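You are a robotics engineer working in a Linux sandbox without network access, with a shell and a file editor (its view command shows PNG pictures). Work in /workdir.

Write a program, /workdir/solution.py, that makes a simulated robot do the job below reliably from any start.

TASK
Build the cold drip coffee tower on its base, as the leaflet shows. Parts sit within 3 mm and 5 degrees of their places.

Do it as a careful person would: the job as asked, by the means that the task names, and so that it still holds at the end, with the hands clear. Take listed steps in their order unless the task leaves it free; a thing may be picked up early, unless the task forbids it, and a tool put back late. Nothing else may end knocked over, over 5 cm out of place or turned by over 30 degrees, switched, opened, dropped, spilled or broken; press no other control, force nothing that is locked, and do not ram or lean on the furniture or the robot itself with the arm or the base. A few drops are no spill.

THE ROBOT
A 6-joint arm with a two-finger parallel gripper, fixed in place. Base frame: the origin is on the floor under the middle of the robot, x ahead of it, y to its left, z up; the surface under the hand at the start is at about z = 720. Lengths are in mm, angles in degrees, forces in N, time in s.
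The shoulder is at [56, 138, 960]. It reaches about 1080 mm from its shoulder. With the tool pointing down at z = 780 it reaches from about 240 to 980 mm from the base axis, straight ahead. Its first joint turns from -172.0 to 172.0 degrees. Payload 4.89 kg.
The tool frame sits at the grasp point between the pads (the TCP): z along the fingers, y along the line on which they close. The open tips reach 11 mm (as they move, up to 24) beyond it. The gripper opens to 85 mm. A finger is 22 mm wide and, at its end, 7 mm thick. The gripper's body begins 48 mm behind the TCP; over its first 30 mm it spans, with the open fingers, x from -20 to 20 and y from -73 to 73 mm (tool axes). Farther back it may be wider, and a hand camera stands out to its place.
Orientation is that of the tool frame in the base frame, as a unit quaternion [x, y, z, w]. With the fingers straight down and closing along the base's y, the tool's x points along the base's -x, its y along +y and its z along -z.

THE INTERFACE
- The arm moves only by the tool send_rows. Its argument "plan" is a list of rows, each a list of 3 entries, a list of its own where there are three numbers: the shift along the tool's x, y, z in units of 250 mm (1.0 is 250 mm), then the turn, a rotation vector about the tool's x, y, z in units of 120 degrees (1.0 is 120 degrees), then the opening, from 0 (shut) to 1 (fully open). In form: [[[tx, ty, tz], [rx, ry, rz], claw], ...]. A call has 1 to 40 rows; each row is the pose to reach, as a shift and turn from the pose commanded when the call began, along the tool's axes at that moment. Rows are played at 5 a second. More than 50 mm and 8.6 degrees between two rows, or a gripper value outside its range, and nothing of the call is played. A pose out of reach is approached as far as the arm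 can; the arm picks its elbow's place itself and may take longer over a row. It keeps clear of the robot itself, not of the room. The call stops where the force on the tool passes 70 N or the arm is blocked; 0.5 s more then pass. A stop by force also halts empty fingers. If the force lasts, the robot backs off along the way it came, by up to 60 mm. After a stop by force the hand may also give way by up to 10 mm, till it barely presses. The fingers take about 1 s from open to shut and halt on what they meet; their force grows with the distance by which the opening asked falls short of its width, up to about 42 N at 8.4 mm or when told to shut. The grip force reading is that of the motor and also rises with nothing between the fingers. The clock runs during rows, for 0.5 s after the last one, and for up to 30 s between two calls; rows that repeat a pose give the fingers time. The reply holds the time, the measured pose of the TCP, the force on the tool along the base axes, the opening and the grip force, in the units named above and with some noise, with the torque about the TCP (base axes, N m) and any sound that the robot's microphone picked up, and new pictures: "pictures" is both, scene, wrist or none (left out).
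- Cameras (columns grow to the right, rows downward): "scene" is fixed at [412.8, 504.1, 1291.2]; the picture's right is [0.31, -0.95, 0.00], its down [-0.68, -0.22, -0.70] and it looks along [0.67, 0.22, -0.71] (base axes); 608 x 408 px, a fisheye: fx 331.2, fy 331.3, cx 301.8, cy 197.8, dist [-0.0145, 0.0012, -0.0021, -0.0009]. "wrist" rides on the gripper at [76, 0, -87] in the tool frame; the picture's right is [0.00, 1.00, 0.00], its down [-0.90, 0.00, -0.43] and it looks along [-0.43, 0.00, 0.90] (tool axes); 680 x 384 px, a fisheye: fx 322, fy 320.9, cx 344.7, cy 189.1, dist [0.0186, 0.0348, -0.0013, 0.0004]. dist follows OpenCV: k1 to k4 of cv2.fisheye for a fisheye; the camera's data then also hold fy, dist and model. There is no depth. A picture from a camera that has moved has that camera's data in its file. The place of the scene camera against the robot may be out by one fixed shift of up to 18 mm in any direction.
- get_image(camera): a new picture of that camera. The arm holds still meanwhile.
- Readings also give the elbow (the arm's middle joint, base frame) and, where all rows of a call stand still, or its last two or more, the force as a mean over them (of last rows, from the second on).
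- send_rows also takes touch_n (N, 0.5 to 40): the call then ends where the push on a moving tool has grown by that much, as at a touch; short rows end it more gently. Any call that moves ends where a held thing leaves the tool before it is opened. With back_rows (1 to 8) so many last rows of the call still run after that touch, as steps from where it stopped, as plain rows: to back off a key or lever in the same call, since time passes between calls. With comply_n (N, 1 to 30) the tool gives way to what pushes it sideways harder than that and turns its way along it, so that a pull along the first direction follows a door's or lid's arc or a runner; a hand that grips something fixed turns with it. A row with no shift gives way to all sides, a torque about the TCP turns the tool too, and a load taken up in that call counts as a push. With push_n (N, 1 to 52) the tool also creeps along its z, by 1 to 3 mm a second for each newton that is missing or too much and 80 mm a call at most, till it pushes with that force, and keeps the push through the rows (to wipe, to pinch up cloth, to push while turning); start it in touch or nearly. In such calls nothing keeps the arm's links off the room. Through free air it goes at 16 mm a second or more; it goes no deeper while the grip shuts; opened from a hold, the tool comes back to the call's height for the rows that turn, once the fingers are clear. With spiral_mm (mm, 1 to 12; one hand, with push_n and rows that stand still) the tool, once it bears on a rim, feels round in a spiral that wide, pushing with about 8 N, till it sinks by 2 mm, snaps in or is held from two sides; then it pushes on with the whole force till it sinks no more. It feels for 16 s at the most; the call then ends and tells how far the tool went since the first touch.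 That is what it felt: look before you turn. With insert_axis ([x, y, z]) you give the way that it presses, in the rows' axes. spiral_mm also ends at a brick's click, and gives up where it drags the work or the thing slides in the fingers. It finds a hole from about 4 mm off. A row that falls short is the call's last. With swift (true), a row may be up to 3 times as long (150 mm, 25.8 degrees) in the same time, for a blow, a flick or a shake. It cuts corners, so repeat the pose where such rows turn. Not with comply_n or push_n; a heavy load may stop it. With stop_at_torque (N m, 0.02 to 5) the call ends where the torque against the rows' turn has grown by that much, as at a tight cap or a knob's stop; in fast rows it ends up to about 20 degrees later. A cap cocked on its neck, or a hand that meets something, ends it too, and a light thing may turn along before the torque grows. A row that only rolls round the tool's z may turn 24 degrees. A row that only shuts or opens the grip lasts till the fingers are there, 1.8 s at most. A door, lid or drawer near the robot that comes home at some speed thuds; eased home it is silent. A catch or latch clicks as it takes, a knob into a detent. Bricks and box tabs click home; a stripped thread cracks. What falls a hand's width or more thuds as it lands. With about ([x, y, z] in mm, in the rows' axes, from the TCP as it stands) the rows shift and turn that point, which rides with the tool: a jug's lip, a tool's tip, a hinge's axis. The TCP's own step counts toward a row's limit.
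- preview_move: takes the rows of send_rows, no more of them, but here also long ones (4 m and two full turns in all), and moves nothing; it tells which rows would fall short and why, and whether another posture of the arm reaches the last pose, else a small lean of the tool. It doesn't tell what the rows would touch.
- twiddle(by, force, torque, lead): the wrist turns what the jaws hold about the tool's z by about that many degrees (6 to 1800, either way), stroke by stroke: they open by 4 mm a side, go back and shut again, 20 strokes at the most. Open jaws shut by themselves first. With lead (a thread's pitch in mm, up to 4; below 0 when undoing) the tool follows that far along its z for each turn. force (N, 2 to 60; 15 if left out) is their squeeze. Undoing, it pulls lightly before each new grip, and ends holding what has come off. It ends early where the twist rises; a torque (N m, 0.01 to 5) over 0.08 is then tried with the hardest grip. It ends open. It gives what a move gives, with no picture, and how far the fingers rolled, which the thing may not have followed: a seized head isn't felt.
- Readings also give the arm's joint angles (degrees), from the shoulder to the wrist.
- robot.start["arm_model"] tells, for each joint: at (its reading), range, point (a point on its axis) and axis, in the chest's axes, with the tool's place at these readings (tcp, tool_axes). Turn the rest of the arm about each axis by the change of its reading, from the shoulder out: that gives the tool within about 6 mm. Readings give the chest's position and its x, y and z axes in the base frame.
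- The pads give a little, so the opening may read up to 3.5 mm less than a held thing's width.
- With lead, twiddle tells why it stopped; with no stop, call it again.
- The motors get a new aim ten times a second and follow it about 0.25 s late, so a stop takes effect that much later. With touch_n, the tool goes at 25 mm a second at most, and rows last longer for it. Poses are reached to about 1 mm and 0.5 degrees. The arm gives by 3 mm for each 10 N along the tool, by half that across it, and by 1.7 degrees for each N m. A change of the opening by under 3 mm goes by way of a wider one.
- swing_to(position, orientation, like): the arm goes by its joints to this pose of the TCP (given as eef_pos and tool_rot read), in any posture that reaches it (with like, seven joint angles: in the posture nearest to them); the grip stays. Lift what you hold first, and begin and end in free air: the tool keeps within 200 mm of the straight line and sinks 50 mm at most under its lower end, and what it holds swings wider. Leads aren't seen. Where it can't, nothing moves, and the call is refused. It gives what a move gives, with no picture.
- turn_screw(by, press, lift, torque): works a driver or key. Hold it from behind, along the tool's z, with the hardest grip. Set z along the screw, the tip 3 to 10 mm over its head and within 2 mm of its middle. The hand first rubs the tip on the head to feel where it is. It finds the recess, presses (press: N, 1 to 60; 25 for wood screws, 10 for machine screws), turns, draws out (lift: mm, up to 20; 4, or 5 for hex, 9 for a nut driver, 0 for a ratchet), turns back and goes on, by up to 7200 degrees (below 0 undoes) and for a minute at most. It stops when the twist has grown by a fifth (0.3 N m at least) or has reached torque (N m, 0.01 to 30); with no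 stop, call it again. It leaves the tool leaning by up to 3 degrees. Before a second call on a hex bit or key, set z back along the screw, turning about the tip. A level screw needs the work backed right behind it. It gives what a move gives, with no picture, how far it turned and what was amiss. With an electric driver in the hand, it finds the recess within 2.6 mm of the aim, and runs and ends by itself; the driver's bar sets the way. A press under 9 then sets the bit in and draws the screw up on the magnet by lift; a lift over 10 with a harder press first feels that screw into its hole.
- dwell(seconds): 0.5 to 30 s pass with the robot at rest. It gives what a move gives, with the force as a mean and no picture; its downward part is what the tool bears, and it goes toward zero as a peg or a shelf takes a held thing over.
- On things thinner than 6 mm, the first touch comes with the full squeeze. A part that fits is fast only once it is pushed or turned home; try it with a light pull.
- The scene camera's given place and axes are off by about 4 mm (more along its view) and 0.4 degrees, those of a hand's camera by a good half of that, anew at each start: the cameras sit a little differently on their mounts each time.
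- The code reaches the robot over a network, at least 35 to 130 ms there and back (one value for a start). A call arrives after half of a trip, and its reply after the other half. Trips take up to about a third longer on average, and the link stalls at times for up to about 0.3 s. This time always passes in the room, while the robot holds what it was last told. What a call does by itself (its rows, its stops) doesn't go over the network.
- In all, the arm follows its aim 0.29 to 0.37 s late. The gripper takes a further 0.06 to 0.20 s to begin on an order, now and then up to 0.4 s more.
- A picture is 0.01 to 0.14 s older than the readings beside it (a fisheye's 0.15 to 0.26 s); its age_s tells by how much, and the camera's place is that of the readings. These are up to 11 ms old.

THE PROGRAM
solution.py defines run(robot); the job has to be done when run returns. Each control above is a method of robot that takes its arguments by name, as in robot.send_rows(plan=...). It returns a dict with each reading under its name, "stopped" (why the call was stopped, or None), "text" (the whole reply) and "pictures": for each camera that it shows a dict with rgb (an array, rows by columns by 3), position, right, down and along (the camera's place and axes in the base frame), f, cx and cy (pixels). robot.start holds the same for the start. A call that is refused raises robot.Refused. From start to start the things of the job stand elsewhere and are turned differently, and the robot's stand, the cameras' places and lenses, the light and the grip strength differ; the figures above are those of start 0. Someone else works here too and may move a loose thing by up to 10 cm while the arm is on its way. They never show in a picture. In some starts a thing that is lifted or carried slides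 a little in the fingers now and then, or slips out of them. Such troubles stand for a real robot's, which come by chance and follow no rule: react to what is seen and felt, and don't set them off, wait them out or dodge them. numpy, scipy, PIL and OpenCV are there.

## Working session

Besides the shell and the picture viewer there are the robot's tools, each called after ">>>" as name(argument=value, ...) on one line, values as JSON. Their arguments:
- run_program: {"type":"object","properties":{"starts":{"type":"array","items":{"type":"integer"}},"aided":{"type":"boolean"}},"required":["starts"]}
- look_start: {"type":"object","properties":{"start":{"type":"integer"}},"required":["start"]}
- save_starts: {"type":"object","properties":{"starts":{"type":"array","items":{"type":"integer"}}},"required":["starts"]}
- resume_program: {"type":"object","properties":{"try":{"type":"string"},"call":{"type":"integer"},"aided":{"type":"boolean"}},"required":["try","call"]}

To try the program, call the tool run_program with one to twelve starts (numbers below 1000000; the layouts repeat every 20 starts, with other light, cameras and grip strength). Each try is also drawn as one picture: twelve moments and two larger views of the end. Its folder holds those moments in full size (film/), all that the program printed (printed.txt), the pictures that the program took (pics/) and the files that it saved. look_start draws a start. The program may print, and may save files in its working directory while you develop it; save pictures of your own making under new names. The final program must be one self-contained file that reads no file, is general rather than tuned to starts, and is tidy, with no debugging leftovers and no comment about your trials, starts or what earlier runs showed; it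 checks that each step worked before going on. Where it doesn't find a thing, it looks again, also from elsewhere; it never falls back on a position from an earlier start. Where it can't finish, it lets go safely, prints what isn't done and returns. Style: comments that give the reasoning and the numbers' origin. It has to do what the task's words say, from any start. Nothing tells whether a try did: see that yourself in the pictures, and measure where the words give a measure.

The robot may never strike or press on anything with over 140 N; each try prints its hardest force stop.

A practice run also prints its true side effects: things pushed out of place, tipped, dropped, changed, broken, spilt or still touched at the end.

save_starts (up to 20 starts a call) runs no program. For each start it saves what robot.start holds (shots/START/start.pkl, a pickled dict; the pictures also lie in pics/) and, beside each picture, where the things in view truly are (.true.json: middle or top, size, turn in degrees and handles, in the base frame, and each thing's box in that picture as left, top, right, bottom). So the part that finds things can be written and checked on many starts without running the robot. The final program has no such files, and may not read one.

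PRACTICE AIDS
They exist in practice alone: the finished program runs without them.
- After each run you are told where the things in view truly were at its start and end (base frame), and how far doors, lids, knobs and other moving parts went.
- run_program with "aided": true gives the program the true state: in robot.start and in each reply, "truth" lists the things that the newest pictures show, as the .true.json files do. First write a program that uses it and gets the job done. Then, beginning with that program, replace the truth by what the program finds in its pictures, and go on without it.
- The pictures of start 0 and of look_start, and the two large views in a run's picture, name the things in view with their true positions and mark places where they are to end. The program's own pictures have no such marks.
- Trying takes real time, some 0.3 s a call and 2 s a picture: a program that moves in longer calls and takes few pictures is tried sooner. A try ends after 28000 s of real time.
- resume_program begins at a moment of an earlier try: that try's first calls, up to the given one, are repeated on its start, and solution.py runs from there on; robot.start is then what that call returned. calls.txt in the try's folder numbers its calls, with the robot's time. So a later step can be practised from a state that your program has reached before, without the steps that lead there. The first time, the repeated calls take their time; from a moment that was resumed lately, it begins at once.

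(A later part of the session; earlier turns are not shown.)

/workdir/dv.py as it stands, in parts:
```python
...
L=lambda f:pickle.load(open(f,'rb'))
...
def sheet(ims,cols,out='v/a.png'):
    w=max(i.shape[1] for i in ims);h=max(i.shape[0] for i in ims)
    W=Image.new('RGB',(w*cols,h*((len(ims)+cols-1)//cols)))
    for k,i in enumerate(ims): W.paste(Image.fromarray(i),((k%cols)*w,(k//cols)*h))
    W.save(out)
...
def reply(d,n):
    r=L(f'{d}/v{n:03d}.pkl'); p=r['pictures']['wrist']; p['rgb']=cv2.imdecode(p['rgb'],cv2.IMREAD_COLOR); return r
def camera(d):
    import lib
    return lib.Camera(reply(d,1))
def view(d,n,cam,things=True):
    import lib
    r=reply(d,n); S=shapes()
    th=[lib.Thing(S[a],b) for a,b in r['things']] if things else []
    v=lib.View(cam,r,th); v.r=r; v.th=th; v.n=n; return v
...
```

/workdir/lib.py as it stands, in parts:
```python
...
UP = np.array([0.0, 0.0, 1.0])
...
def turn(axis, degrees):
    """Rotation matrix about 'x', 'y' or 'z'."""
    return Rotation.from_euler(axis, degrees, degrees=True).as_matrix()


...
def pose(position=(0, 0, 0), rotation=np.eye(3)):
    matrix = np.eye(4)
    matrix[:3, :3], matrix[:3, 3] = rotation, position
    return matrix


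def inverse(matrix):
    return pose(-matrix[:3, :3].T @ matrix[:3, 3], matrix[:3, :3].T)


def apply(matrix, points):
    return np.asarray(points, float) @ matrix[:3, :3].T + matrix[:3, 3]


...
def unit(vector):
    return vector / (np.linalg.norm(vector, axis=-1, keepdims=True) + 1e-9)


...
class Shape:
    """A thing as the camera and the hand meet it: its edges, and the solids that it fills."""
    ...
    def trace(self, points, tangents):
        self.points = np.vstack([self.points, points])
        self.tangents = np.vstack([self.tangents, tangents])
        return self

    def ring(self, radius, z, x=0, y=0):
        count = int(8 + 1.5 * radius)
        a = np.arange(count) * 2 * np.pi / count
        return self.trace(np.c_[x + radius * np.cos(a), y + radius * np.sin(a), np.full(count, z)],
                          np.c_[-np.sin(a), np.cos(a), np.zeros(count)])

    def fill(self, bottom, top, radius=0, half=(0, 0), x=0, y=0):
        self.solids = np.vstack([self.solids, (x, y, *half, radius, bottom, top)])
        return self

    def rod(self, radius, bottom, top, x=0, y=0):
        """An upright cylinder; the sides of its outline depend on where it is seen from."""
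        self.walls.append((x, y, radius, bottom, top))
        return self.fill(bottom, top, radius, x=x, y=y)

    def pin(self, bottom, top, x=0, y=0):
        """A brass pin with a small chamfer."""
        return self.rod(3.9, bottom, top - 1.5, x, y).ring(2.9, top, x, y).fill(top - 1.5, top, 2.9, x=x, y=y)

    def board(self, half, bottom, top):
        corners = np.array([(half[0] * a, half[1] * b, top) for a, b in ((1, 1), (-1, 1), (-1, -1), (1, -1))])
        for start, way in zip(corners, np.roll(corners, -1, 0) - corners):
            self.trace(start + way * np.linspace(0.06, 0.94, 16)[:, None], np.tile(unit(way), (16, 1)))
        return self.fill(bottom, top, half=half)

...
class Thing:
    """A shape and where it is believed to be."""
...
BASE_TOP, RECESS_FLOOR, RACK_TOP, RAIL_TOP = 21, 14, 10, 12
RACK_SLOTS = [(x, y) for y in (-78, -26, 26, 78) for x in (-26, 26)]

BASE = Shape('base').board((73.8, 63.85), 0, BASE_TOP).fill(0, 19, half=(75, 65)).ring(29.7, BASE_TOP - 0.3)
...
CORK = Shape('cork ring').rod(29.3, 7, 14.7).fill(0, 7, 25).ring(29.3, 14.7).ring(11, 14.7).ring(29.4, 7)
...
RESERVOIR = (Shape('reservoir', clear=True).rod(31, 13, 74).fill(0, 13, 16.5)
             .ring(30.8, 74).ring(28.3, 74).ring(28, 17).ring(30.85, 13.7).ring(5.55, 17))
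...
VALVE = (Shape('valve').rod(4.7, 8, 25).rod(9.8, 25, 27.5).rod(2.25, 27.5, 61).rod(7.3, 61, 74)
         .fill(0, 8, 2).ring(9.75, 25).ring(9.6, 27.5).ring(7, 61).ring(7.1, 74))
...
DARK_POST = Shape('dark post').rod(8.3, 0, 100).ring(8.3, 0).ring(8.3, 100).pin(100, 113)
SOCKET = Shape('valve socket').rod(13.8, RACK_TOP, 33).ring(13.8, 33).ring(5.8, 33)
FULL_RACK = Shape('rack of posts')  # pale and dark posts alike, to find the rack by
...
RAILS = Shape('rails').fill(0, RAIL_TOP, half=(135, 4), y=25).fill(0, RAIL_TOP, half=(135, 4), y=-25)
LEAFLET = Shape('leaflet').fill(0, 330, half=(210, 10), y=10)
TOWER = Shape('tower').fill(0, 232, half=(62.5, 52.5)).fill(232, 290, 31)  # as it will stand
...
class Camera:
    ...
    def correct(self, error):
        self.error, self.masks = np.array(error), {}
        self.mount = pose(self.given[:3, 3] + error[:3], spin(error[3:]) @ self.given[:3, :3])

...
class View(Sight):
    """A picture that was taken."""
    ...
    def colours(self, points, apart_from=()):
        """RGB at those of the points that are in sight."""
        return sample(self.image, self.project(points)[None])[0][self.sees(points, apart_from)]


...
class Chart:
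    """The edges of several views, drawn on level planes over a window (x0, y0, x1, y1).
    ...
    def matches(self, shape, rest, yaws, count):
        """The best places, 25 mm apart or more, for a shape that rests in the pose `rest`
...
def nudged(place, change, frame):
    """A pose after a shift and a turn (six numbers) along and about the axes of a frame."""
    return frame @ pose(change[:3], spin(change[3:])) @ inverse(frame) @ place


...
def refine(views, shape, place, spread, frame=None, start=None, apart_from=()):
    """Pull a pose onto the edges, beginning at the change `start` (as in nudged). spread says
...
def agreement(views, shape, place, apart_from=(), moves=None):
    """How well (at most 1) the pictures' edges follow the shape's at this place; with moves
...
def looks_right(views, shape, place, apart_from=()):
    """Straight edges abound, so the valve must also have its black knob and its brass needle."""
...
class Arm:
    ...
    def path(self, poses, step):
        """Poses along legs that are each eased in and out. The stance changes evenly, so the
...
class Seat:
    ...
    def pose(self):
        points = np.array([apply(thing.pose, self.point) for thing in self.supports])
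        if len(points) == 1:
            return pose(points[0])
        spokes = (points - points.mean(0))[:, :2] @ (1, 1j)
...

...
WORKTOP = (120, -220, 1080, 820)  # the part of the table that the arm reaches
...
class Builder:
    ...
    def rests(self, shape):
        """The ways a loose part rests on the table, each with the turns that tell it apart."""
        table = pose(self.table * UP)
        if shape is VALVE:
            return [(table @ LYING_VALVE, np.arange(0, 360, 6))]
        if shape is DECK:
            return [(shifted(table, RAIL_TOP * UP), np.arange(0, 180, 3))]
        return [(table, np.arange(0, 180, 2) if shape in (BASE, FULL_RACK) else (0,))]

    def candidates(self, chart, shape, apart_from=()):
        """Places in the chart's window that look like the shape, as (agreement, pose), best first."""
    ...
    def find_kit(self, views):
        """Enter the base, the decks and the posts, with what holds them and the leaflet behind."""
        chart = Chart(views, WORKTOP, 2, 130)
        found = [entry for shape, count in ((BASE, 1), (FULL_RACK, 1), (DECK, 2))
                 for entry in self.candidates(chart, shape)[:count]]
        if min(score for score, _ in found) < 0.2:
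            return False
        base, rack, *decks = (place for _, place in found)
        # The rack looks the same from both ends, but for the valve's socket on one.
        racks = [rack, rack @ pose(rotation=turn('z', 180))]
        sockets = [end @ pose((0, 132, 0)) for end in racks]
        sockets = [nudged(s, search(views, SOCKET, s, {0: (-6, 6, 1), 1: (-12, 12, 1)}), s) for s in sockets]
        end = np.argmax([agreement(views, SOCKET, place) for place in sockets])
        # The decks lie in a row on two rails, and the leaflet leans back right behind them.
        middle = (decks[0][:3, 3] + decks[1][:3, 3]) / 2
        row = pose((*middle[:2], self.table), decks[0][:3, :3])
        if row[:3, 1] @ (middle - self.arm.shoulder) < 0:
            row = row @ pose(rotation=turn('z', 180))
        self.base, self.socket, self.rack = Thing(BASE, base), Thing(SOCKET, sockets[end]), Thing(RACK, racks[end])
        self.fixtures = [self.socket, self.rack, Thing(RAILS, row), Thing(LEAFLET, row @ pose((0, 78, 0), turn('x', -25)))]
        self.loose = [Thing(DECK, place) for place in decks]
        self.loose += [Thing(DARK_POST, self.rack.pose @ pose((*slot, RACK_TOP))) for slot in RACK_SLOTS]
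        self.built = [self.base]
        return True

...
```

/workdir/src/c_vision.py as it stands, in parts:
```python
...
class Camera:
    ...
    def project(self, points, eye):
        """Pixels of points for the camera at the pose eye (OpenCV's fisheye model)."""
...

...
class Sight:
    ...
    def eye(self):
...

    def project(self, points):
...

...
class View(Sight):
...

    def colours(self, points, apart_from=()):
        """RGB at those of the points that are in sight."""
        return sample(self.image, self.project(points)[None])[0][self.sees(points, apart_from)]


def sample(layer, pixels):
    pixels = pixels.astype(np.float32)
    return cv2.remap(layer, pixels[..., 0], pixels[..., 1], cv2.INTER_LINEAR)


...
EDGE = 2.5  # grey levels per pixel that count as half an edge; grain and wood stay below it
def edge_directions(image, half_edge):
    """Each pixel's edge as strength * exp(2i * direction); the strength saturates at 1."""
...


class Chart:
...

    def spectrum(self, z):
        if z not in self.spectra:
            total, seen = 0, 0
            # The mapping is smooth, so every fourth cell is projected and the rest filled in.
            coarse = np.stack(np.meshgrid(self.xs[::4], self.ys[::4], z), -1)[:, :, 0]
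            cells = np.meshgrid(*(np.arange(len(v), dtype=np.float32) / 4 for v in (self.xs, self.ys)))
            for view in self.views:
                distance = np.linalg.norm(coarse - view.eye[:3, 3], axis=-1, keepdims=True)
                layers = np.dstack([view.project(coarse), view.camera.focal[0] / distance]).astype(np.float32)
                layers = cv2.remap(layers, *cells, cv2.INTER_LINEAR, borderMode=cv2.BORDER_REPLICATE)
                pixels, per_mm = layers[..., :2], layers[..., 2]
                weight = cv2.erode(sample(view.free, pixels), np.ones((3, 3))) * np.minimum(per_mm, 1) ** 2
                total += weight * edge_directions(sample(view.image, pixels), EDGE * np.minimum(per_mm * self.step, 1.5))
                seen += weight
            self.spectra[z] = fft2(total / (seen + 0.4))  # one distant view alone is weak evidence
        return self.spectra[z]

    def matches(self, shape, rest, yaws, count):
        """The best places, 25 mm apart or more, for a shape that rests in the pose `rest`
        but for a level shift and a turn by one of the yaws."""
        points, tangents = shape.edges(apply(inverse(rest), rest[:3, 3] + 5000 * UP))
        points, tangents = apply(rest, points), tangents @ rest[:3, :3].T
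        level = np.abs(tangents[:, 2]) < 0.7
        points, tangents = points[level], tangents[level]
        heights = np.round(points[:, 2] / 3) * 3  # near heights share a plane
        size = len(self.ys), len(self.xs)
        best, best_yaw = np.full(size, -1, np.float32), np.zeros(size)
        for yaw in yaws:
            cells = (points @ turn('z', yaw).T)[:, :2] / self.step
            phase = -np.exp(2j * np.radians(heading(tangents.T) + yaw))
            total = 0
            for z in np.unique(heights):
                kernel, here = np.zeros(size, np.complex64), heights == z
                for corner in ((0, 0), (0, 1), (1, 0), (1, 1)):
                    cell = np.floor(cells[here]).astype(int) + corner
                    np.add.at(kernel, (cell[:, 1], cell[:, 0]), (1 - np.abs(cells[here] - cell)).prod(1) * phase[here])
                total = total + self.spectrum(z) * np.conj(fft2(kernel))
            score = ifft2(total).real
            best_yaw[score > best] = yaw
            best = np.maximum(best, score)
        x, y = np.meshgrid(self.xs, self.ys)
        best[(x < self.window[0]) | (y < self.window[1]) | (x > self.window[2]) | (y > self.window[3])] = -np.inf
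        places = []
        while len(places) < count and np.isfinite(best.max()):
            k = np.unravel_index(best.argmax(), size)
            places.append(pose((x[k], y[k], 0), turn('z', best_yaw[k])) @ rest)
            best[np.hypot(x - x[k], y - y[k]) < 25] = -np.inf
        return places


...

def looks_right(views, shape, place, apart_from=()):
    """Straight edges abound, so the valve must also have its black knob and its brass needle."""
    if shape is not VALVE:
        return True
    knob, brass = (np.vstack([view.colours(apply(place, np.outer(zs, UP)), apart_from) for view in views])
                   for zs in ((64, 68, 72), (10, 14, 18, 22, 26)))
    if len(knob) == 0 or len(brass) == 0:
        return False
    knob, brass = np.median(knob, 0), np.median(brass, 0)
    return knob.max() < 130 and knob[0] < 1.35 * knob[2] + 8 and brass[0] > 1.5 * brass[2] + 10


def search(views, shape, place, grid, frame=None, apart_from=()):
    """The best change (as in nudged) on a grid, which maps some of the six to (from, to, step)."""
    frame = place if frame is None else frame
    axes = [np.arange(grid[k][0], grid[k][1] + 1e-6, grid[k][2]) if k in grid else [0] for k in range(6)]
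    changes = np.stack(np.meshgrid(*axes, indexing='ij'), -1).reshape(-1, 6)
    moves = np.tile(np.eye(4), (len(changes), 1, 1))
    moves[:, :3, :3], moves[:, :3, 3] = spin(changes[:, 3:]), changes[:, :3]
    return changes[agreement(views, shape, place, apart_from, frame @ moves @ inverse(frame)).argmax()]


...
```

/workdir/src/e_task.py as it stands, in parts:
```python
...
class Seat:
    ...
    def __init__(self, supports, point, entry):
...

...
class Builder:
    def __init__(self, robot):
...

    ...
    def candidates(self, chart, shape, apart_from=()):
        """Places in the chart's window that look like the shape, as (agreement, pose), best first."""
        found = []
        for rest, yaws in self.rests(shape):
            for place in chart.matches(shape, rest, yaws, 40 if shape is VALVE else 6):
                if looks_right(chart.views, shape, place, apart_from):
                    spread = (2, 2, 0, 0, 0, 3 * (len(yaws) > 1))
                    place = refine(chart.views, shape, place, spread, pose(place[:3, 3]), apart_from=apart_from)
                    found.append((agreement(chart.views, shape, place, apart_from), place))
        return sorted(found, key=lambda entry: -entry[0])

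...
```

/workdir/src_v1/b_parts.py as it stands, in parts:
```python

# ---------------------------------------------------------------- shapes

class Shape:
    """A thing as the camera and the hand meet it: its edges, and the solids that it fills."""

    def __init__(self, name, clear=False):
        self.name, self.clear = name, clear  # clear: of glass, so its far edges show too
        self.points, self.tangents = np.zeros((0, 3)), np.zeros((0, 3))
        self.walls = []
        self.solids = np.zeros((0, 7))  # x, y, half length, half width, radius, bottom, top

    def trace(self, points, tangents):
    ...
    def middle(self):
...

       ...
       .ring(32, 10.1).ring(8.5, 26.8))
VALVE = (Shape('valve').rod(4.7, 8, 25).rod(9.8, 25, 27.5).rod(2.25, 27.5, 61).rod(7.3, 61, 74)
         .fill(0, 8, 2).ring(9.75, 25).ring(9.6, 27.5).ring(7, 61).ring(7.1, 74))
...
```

View /workdir/v/a.png

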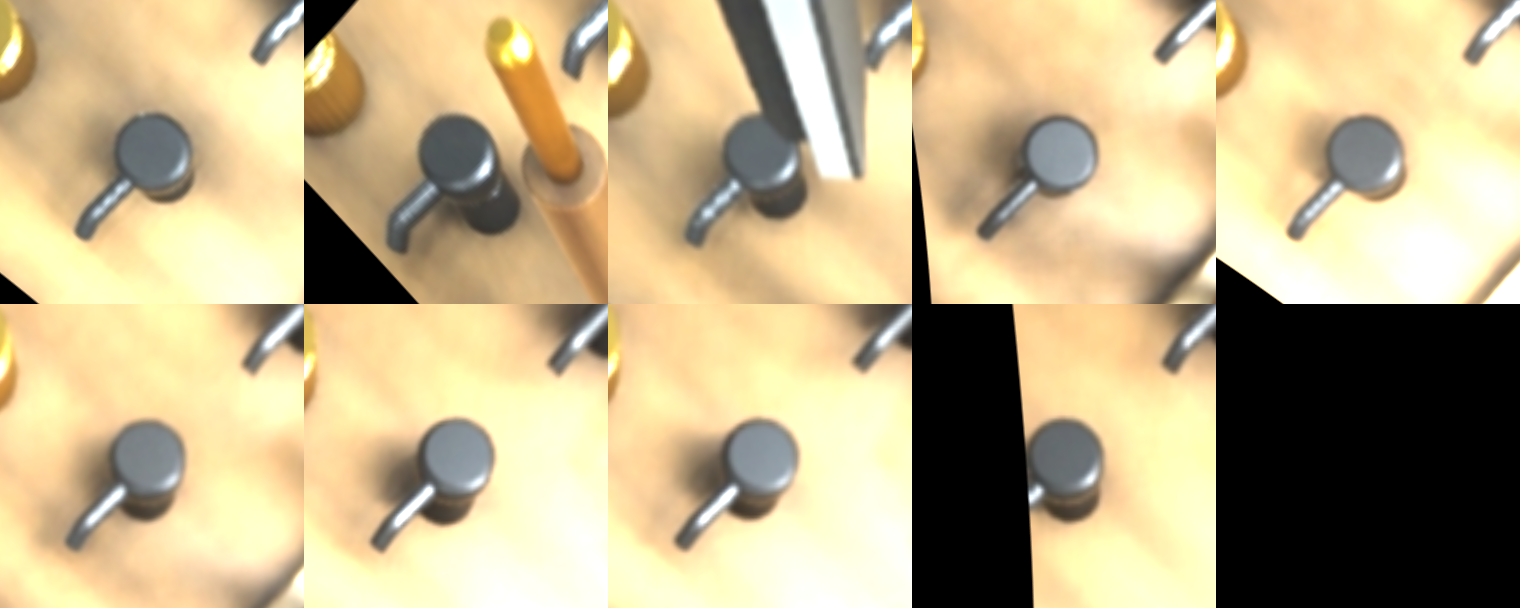

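```bash
cd /workdir && python3 - <<'E'
p='src/b_parts.py'; s=open(p).read()
s=s.replace('''    def ring(self, radius, z, x=0, y=0):''','''    def line(self, start, end, count):
        way = np.subtract(end, start)
        return self.trace(start + way * np.linspace(0.06, 0.94, count)[:, None], np.tile(unit(way), (count, 1)))

    def ring(self, radius, z, x=0, y=0):''')
s=s.replace('''        for start, way in zip(corners, np.roll(corners, -1, 0) - corners):
            self.trace(start + way * np.linspace(0.06, 0.94, 16)[:, None], np.tile(unit(way), (16, 1)))
''','''        for start, end in zip(corners, np.roll(corners, -1, 0)):
            self.line(start, end, 16)
''')
s=s.replace("RACK_SLOTS = [(x, y) for y in (-78, -26, 26, 78) for x in (-26, 26)]",
"RACK_SLOTS = [(x, y) for y in (-105.5, -53.5, -1.5, 50.5) for x in (-26, 26)]\nRACK_SOCKET = (0, 104.5)")
a=s.index("SOCKET = Shape('valve socket')"); b=s.index("RAILS =")
s=s[:a]+'''SOCKET = Shape('valve socket').rod(13.5, RACK_TOP, 33).ring(13.5, 33).ring(5.8, 33)
RACK = Shape('rack').board((45, 127), 0, RACK_TOP)
FULL_RACK = Shape('rack of posts').board((45, 127), 0, RACK_TOP).ring(13.5, 33, *RACK_SOCKET).ring(5.8, 33, *RACK_SOCKET)
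for slot in RACK_SLOTS:  # pale and dark posts alike, to find the rack by
    FULL_RACK.rod(8.3, RACK_TOP, 104, *slot).ring(8.3, RACK_TOP, *slot).pin(110, 122, *slot).ring(3.9, 120, *slot)
    RACK.fill(RACK_TOP, 24, 4, x=slot[0], y=slot[1])
'''+s[b:]
s=s.replace("LEAFLET = Shape('leaflet').fill(0, 330, half=(210, 10), y=10)",
"""LEAFLETS = Shape('leaflets').fill(0, 330, half=(530, 10), x=-300, y=10)  # ours and the next kit's
PUMP = (Shape('pump head').rod(12.5, 0, 25).ring(12.5, 24).fill(0, 25, half=(13, 3), x=25)  # of the next kit
        .line((13, 3, 21), (35, 3, 21), 8).line((13, -3, 21), (35, -3, 21), 8))""")
open(p,'w').write(s)
p='src/e_task.py'; s=open(p).read()
a=s.index("        # The rack looks the same"); b=s.index("        # The decks lie in a row")
s=s[:a]+s[b:]
s=s.replace("Thing(SOCKET, sockets[end]), Thing(RACK, racks[end])","Thing(SOCKET, rack @ pose((*RACK_SOCKET, 0))), Thing(RACK, rack)")
s=s.replace("Thing(LEAFLET, row @ pose((0, 78, 0), turn('x', -25)))","Thing(LEAFLETS, row @ pose((0, 62, 0), turn('x', -25)))")
s=s.replace("""        return [(table, np.arange(0, 180, 2) if shape in (BASE, FULL_RACK) else (0,))]""",
"""        turns = {BASE: np.arange(0, 180, 2), FULL_RACK: np.arange(0, 360, 1.5), PUMP: np.arange(0, 360, 10)}
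        return [(table, turns.get(shape, (0,)))]""")
open(p,'w').write(s)
E
./build.sh; cat > t13.py <<'E'
from lib import *
from dv import *
import os
def survey_views(d):
    if os.path.exists(d+'/s0.pkl'):
        st=L(f'shots/{int(d.split("start")[1])%20}/start.pkl')
        class R: start=st
        b=Builder(R()); V=[View(b.camera,L(f'{d}/s{i}.pkl')) for i in range(6)]
    else:
        class R: start=L('shots/0/start.pkl')
        b=Builder(R()); b.camera=camera(d); V=[view(d,n,b.camera,False) for n in range(1,8)]
    return b,V
if __name__=='__main__':
  for d in sys.argv[1:]:
    b,V=survey_views(d); t0=time.time()
    ch=Chart(V,WORKTOP,2,130); R=b.candidates(ch,FULL_RACK); t1=time.time()-t0
    b.find_kit(V); ch=Chart(V,WORKTOP,2,90)
    rest,yaws=b.rests(VALVE)[0]; M=ch.matches(VALVE,rest,yaws,150); out=[]
    for k,p in enumerate(M):
        kn,br=(np.vstack([v.colours(apply(p,np.outer(zs,UP))) for v in V]) for zs in ((64,68,72),(10,14,18,22,26)))
        if len(kn) and len(br) and looks_right(V,VALVE,p):
            q=refine(V,VALVE,p,(2,2,0,0,0,3),pose(p[:3,3])); out.append((round(float(agreement(V,VALVE,q)),2),k,apply(inverse(b.rack.pose),apply(q,(0,0,37)))[:2].round().tolist(),np.median(kn,0).round().tolist(),np.median(br,0).round().tolist()))
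    P=b.candidates(ch,PUMP)
    print(d[-2:],'rack',[round(float(s),2) for s,_ in R[:3]],f'{t1:.0f}s','valve',sorted(out)[::-1][:2],'pump',[(round(float(s),2),np.median(np.vstack([v.colours(apply(p,[(0,0,25)])) for v in V]),0).round().astype(int).tolist()) for s,p in P[:5]],flush=True)
E
ls -d runs/00[67]_* | xargs -P2 -n1 python3 t13.py 2>&1 | sed 's/\.0//g' | cut -c1-330
```

```text
20 rack [0.44, 0.31, 0.29] 20s valve [(0.22, 5, [8, -201], [79, 76, 67], [164, 131, 56]), (0.12, 108, [-113, 19], [93, 90, 88], [159, 123, 82])] pump [(0.36, [53, 50, 49]), (0.34, [55, 42, 24]), (0.33, [253, 238, 185]), (0.33, [163, 129, 114]), (0.32, [220, 198, 192])]
21 rack [0.54, 0.47, 0.41] 22s valve [(0.42, 0, [-7, 246], [81, 87, 90], [179, 155, 74])] pump [(0.55, [57, 61, 63]), (0.44, [61, 63, 64]), (0.41, [61, 66, 69]), (0.39, [147, 119, 101]), (0.32, [135, 175, 212])]
22 rack [0.65, 0.53, 0.42] 20s valve [(0.45, 0, [-39, 175], [67, 69, 72], [160, 136, 71])] pump [(0.55, [57, 59, 62]), (0.46, [67, 71, 61]), (0.38, [108, 83, 72]), (0.36, [61, 62, 62]), (0.32, [220, 207, 206])]
23 rack [0.53, 0.45, 0.35] 19s valve [(0.25, 0, [-44, 147], [64, 58, 46], [165, 143, 74])] pump [(0.52, [67, 72, 74]), (0.51, [62, 65, 67]), (0.49, [59, 62, 62]), (0.35, [227, 217, 177]), (0.33, [137, 127, 123])]
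25 rack [0.58, 0.43, 0.39] 18s valve [(0.28, 0, [-73, 59], [81, 75, 74], [208, 181, 114])] pump [(0.57, [72, 76, 76]), (0.53, [59, 60, 58]), (0.51, [65, 67, 65]), (0.4, [122, 98, 85]), (0.34, [210, 193, 179])]
24 rack [0.71, 0.61, 0.48] 21s valve [(0.47, 0, [93, -198], [102, 107, 89], [152, 127, 52]), (0.15, 9, [636, -284], [121, 115, 116], [245, 234, 153])] pump [(0.59, [58, 61, 65]), (0.56, [57, 58, 54]), (0.51, [65, 53, 51]), (0.39, [172, 143, 130]), (0.38, [152, 116, 100])]
27 rack [0.64, 0.54, 0.46] 21s valve [(0.34, 0, [-60, -125], [78, 82, 84], [185, 164, 88])] pump [(0.46, [45, 47, 48]), (0.45, [115, 86, 75]), (0.4, [51, 55, 56]), (0.35, [174, 156, 144]), (0.29, [87, 77, 72])]
26 rack [0.53, 0.43, 0.36] 22s valve [(0.23, 0, [207, 129], [129, 119, 98], [172, 146, 81]), (08, 30, [684, -48], [117, 114, 105], [173, 157, 95])] pump [(0.37, [250, 254, 253]), (0.34, [185, 153, 132]), (0.27, [179, 150, 136]), (0.23, [128, 108, 78]), (0.19, [202, 200, 183])]
28 rack [0.66, 0.55, 0.45] 18s valve [(0.38, 0, [-54, -102], [73, 69, 65], [201, 173, 122]), (0.12, 138, [-100, 24], [77, 68, 58], [122, 95, 64])] pump [(0.59, [55, 57, 60]), (0.53, [46, 48, 50]), (0.46, [59, 59, 51]), (0.38, [166, 134, 113]), (0.36, [106, 86, 62])]
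29 rack [0.63, 0.52, 0.38] 21s valve [(08, 145, [348, -440], [60, 54, 52], [189, 159, 115])] pump [(0.5, [45, 46, 47]), (0.4, [77, 62, 40]), (0.39, [45, 47, 47]), (0.36, [119, 88, 78]), (0.35, [172, 147, 141])]
34 rack [0.66, 0.53, 0.43] 17s valve [(08, 106, [593, -303], [101, 82, 75], [194, 175, 108]), (01, 73, [558, -403], [95, 91, 73], [201, 180, 84])] pump [(0.6, [53, 55, 56]), (0.55, [63, 66, 68]), (0.46, [61, 64, 66]), (0.42, [104, 89, 64]), (0.38, [147, 115, 98])]
32 rack [0.59, 0.51, 0.4] 21s valve [(0.34, 0, [118, 31], [64, 60, 48], [197, 173, 91])] pump [(0.59, [68, 74, 77]), (0.54, [73, 80, 84]), (0.5, [61, 65, 67]), (0.34, [178, 162, 155]), (0.34, [71, 63, 53])]
36 rack [0.66, 0.59, 0.46] 20s valve [(0.42, 0, [-75, 122], [81, 82, 78], [177, 148, 84])] pump [(0.63, [70, 75, 81]), (0.55, [61, 63, 63]), (0.51, [72, 78, 84]), (0.33, [123, 112, 113]), (0.29, [170, 144, 132])]
35 rack [0.63, 0.53, 0.48] 19s valve [(0.29, 2, [-75, 113], [61, 51, 42], [112, 90, 38]), (0.21, 146, [-418, -84], [51, 44, 35], [90, 56, 36])] pump [(0.57, [49, 51, 51]), (0.53, [58, 62, 63]), (0.39, [65, 69, 70]), (0.36, [151, 133, 126]), (0.33, [128, 102, 89])]
```

```bash
cd /workdir && python3 - <<'E'
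p='src/b_parts.py'; s=open(p).read()
s=s.replace('''# ---------------------------------------------------------------- shapes

''','''# ---------------------------------------------------------------- shapes

def black(red, blue):
    return (red < 1.5 * blue + 5) & (red < 150)  # even in the shade, wood is twice as red as blue


def brassy(red, blue):
    return red > 1.5 * blue + 10


''')
s=s.replace('''    def __init__(self, name, clear=False):
        self.name, self.clear = name, clear  # clear: of glass, so its far edges show too
''','''    def __init__(self, name, clear=False, marks=()):
        self.name, self.clear = name, clear  # clear: of glass, so its far edges show too
        self.marks = marks  # colours at heights on its axis, where the outline alone would mislead
''')
s=s.replace("VALVE = (Shape('valve').rod(4.7, 8, 25)","VALVE = (Shape('valve', marks=((black, 68), (brassy, 18)))\n         .rod(4.7, 8, 25)")
s=s.replace("PUMP = (Shape('pump head').rod(12.5, 0, 25).ring(12.5, 24).fill(0, 25, half=(13, 3), x=25)  # of the next kit\n",
"PUMP = (Shape('pump head', marks=((black, 24),))  # of the next kit, which stands beside the rack\n        .rod(12.5, 0, 25).ring(12.5, 24).fill(0, 25, half=(13, 3), x=25)\n")
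open(p,'w').write(s)

p='src/c_vision.py'; s=open(p).read()
a=s.index("    def spectrum(self, z):"); b=s.index("    def matches(")
s=s[:a]+'''    def drawn(self, z):
        """For each view: its picture on the plane, the cells' weights, and its pixels per cell."""
        # The mapping is smooth, so every fourth cell is projected and the rest filled in.
        coarse = np.stack(np.meshgrid(self.xs[::4], self.ys[::4], z), -1)[:, :, 0]
        cells = np.meshgrid(*(np.arange(len(v), dtype=np.float32) / 4 for v in (self.xs, self.ys)))
        for view in self.views:
            distance = np.linalg.norm(coarse - view.eye[:3, 3], axis=-1, keepdims=True)
            layers = np.dstack([view.project(coarse), view.camera.focal[0] / distance]).astype(np.float32)
            layers = cv2.remap(layers, *cells, cv2.INTER_LINEAR, borderMode=cv2.BORDER_REPLICATE)
            pixels, per_mm = layers[..., :2], layers[..., 2]
            weight = cv2.erode(sample(view.free, pixels), np.ones((3, 3))) * np.minimum(per_mm, 1) ** 2
            yield sample(view.image, pixels), weight, per_mm * self.step

    def blend(self, z, feature):
        """The views' weighted mean of a feature; one distant view alone is weak evidence."""
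        total, seen = 0, 0.4
        for image, weight, scale in self.drawn(z):
            total, seen = total + weight * feature(image, scale), seen + weight
        return total / seen

    def spectrum(self, z):
        if z not in self.spectra:
            self.spectra[z] = fft2(self.blend(z, lambda image, scale: edge_directions(image, EDGE * np.minimum(scale, 1.5))))
        return self.spectra[z]

'''+s[b:]
s=s.replace('''        size = len(self.ys), len(self.xs)
''','''        marks = [(apply(rest, z * UP), colour) for colour, z in shape.marks]
        marks = [(at, self.blend(at[2], lambda image, _: colour(image[..., 0], image[..., 2]))) for at, colour in marks]
        size = len(self.ys), len(self.xs)
''')
s=s.replace('''            score = ifft2(total).real
''','''            score = ifft2(total).real
            for at, share in marks:
                score *= np.roll(share, -np.round((turn('z', yaw) @ at)[1::-1] / self.step).astype(int), (0, 1))
''')
s=s.replace("while len(places) < count and np.isfinite(best.max()):","while len(places) < count and best.max() > 0:")
s=s.replace("(y > self.window[3])] = -np.inf","(y > self.window[3])] = 0").replace("< 25] = -np.inf","< 25] = 0")
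a=s.index("def looks_right"); b=s.index("def search(")
s=s[:a]+s[b:]
a=s.index("    def colours("); b=s.index("def sample(")
s=s[:a].rstrip()+"\n\n\n"+s[b:]
open(p,'w').write(s)

p='src/e_task.py'; s=open(p).read()
s=s.replace('''            for place in chart.matches(shape, rest, yaws, 40 if shape is VALVE else 6):
                if looks_right(chart.views, shape, place, apart_from):
                    spread = (2, 2, 0, 0, 0, 3 * (len(yaws) > 1))
                    place = refine(chart.views, shape, place, spread, pose(place[:3, 3]), apart_from=apart_from)
                    found.append((agreement(chart.views, shape, place, apart_from), place))
''','''            for place in chart.matches(shape, rest, yaws, 8):
                spread = (2, 2, 0, 0, 0, 3 * (len(yaws) > 1))
                place = refine(chart.views, shape, place, spread, pose(place[:3, 3]), apart_from=apart_from)
                found.append((agreement(chart.views, shape, place, apart_from), place))
''')
open(p,'w').write(s)
p='t13.py'; s=open(p).read()
s=s[:s.index("if __name__")]+'''if __name__=='__main__':
  for d in sys.argv[1:]:
    b,V=survey_views(d); s=L(d+'/state00.pkl') if os.path.exists(d+'/state00.pkl') else dict(fixtures=reply(d,14)['things'])
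    rack=s['fixtures'][1][1]; ch=Chart(V,WORKTOP,2,90); out=[]
    for sh in (VALVE,PUMP):
        rest,yaws=b.rests(sh)[0]; o=[]
        for p in ch.matches(sh,rest,yaws,6):
            q=refine(V,sh,p,(2,2,0,0,0,3),pose(p[:3,3])); o.append((int(100*agreement(V,sh,q)),*apply(inverse(rack),apply(q,sh.middle()))[:2].round().astype(int).tolist()))
        out.append(o)
    print(d[-2:],*out,flush=True)
'''
open(p,'w').write(s)
E
./build.sh; ls -d runs/00[67]_* runs/010_start4[124] | xargs -P2 -n1 python3 t13.py 2>&1 | sed 's/, /,/g' | cut -c1-330
```

```text
20 [(22,8,-174),(-1,633,-249),(12,23,-10),(9,-116,-135),(12,719,-95),(9,658,-239)] [(36,-114,-110),(12,634,97),(17,-6,137),(11,320,80),(21,321,231),(5,293,75)]
21 [(42,-8,273),(12,-218,165),(8,588,-160),(11,20,-13),(11,-214,94),(2,599,5)] [(41,-167,186),(54,-164,101),(44,-153,16),(23,51,288),(20,110,35),(15,601,191)]
22 [(44,-39,202),(7,643,-200),(7,626,-246),(8,614,-276),(11,20,43),(3,-209,75)] [(54,-121,-58),(45,-124,27),(36,102,121),(23,260,126),(35,-3,185),(42,-125,112)]
23 [(25,-44,175),(11,-140,2),(10,-25,46),(3,-179,96),(7,-103,-65),(7,-182,14)] [(52,-137,115),(48,-137,30),(28,91,118),(50,-137,-54),(26,142,237),(27,244,121)]
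24 [(47,92,-171),(15,3,-29),(14,633,-259),(3,597,-351),(15,19,-5),(8,614,-299)] [(56,-100,108),(58,-111,-62),(51,-106,23),(30,183,213),(34,272,81),(38,115,93)]
25 [(14,-77,88),(0,-187,92),(10,-107,-89),(12,-10,239),(8,-188,118),(6,-105,-60)] [(52,-139,-59),(52,-138,29),(50,-138,112),(30,74,113),(33,227,103),(25,179,-85)]
27 [(30,-62,-95),(6,569,-328),(6,6,77),(6,18,-10),(16,20,-62),(7,-35,-88)] [(45,-66,211),(29,202,-13),(39,-97,45),(29,197,153),(28,328,111),(29,351,131)]
26 [(21,208,155),(1,673,-114),(13,697,-99),(5,694,-131),(1,672,-70),(3,681,-46)] [(29,255,-200),(23,95,143),(34,328,-193),(18,188,191),(39,347,351),(25,240,205)]
28 [(29,-52,-74),(8,549,-369),(0,522,-404),(10,-68,-35),(-11,503,-432),(11,-27,45)] [(52,-115,66),(59,-137,-17),(30,446,118),(28,395,131),(29,379,17),(25,202,184)]
29 [(14,12,44),(7,623,-262),(3,596,-303),(0,610,-170),(1,615,-287),(10,-106,-84)] [(50,-130,-72),(38,-124,12),(31,265,82),(26,367,79),(18,200,-120),(40,356,192)]
34 [(31,-102,-18),(0,558,-374),(0,571,-326),(13,588,-360),(6,589,-291),(7,-304,-26)] [(60,-156,-92),(55,-151,-7),(20,564,-327),(41,-1,138),(46,-146,77),(26,167,-118)]
32 [(33,118,57),(5,-60,-116),(6,-26,47),(4,-154,-64),(8,-44,192),(7,-30,-58)] [(50,-99,-114),(54,-116,-31),(58,-131,54),(28,96,103),(16,233,124),(19,89,49)]
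35 [(-1,636,-268),(6,640,-292),(-1,628,-316),(7,-108,-130),(7,-25,132),(0,4,78)] [(57,-107,-100),(53,-110,-15),(39,-115,70),(34,116,80),(15,130,58),(25,312,69)]
36 [(39,-75,149),(1,576,-247),(7,-274,103),(11,21,-9),(3,-187,26),(4,-102,182)] [(55,-135,35),(63,-127,119),(50,-122,203),(30,93,182),(33,249,172),(24,169,158)]
41 [(35,-9,275),(8,615,-61),(1,586,-158),(10,21,-11),(10,615,34),(3,593,-115)] [(53,-172,187),(53,-153,17),(48,-162,102),(33,279,352),(22,257,269),(14,604,193)]
42 [(34,-36,199),(11,30,58),(9,605,-290),(13,-6,-65),(10,714,-135),(11,14,-12)] [(37,-122,111),(43,-123,26),(8,642,62),(30,104,117),(32,629,125),(24,218,-87)]
44 [(33,95,-172),(-1,605,-296),(8,651,-164),(10,1,-10),(-4,597,-350),(12,636,-329)] [(41,-96,106),(46,-107,-66),(34,380,197),(22,665,-5),(37,-102,19),(38,432,194)]
```

```bash
cd /workdir && cat > t14.py <<'E'
from t13 import *
for d in sys.argv[1:]:
    b,V=survey_views(d); T=L(d+'/truth.pkl'); T=T if isinstance(T,list) else list(T.values())
    print([(t['name'],t['centre'][:2]) for t in T if t['name'] in('cork ring','water reservoir','catch glass')][:4])
    ch=Chart(V,WORKTOP,2,90)
    for sh in (CORK,RESERVOIR): print(sh.name,[(round(float(s),2),p[:2,3].round().tolist()) for s,p in b.candidates(ch,sh)[:4]])
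E
python3 t14.py runs/007_start36 2>&1 | tail -4 | cut -c1-300
```

```text
[('catch glass', [712.0, 83.0]), ('cork ring', [824.0, 12.0]), ('water reservoir', [982.0, 206.0])]
cork ring [(0.67, [824.0, 10.0]), (0.61, [830.0, 182.0]), (0.42, [199.0, 714.0]), (0.39, [499.0, 666.0])]
reservoir [(0.38, [824.0, 11.0]), (0.34, [826.0, 181.0]), (0.28, [440.0, 598.0]), (0.27, [708.0, 84.0])]
```

```bash
cd /workdir && cat > t15.py <<'E'
from t13 import *
def leaf(hw,h,tilt):
    top=np.array([0,h*np.sin(np.radians(tilt)),h*np.cos(np.radians(tilt))]); a,b=np.array([-hw,0,1.]),np.array([hw,0,1.])
    return Shape('l',clear=True).line(a,b,24).line(a,a+top,24).line(b,b+top,24).fill(0,1,1)
ims=[]
for d in sys.argv[1:]:
    b,V=survey_views(d); fx=reply(d,14)['things']; row=fx[2][1]; b.camera.correct(reply(d,14)['error'])
    V+=[view(d,n,b.camera,False) for n in range(8,14)]
    p0=row@pose((0,65,0)); res=[]
    for hw in (200,205,210,215):
      for tilt in (22,25,28,31,34):
        sh=leaf(hw,290,tilt); p=nudged(p0,search(V,sh,p0,{0:(-21,21,3),1:(-12,12,2),5:(-2,2,1)}),p0); p=refine(V,sh,p,(3,3,0,0,0,1)); res.append((agreement(V,sh,p),hw,tilt,p))
    res.sort(key=lambda e:-e[0]); print(d,[(round(e[0],2),*e[1:3]) for e in res[:4]],(inverse(row)@res[0][3])[:2,3])
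    _,hw,tilt,p=res[0]; q=p@pose(rotation=turn('x',-tilt))
    G=apply(q,np.stack(np.meshgrid(np.arange(-900,300,1.5),0.,np.arange(380,-30,-1.5)),-1)[0].transpose(1,0,2))
    best=np.zeros(G.shape[:2]); im=np.zeros(G.shape)
    for v in V:
        px=v.project(G); w=sample(v.free,px)/np.linalg.norm(G-v.eye[:3,3],axis=-1); m=w>best
        im[m]=sample(v.image,px)[m]; best[m]=w[m]
    im=np.clip(im,0,255).astype(np.uint8).copy()
    for x in range(-900,300,100): cv2.line(im,(int((x+900)/1.5),250),(int((x+900)/1.5),273),(255,0,0),1)
    for z in range(0,400,100): cv2.line(im,(560,int((380-z)/1.5)),(640,int((380-z)/1.5)),(255,0,0),1)
    ims.append(im)
sheet(ims,1)
E
python3 t15.py runs/010_start4[124] | sed 's/np.float64//g'
```

```text
runs/010_start41 [((0.71), 210, 28), ((0.71), 210, 25), ((0.69), 210, 31), ((0.67), 205, 34)] [-9.87 69.01]
runs/010_start42 [((0.69), 210, 28), ((0.67), 205, 28), ((0.66), 215, 28), ((0.65), 200, 28)] [-0.08 66.86]
runs/010_start44 [((0.78), 210, 28), ((0.76), 205, 28), ((0.72), 210, 25), ((0.72), 205, 25)] [10.85 70.45]
```

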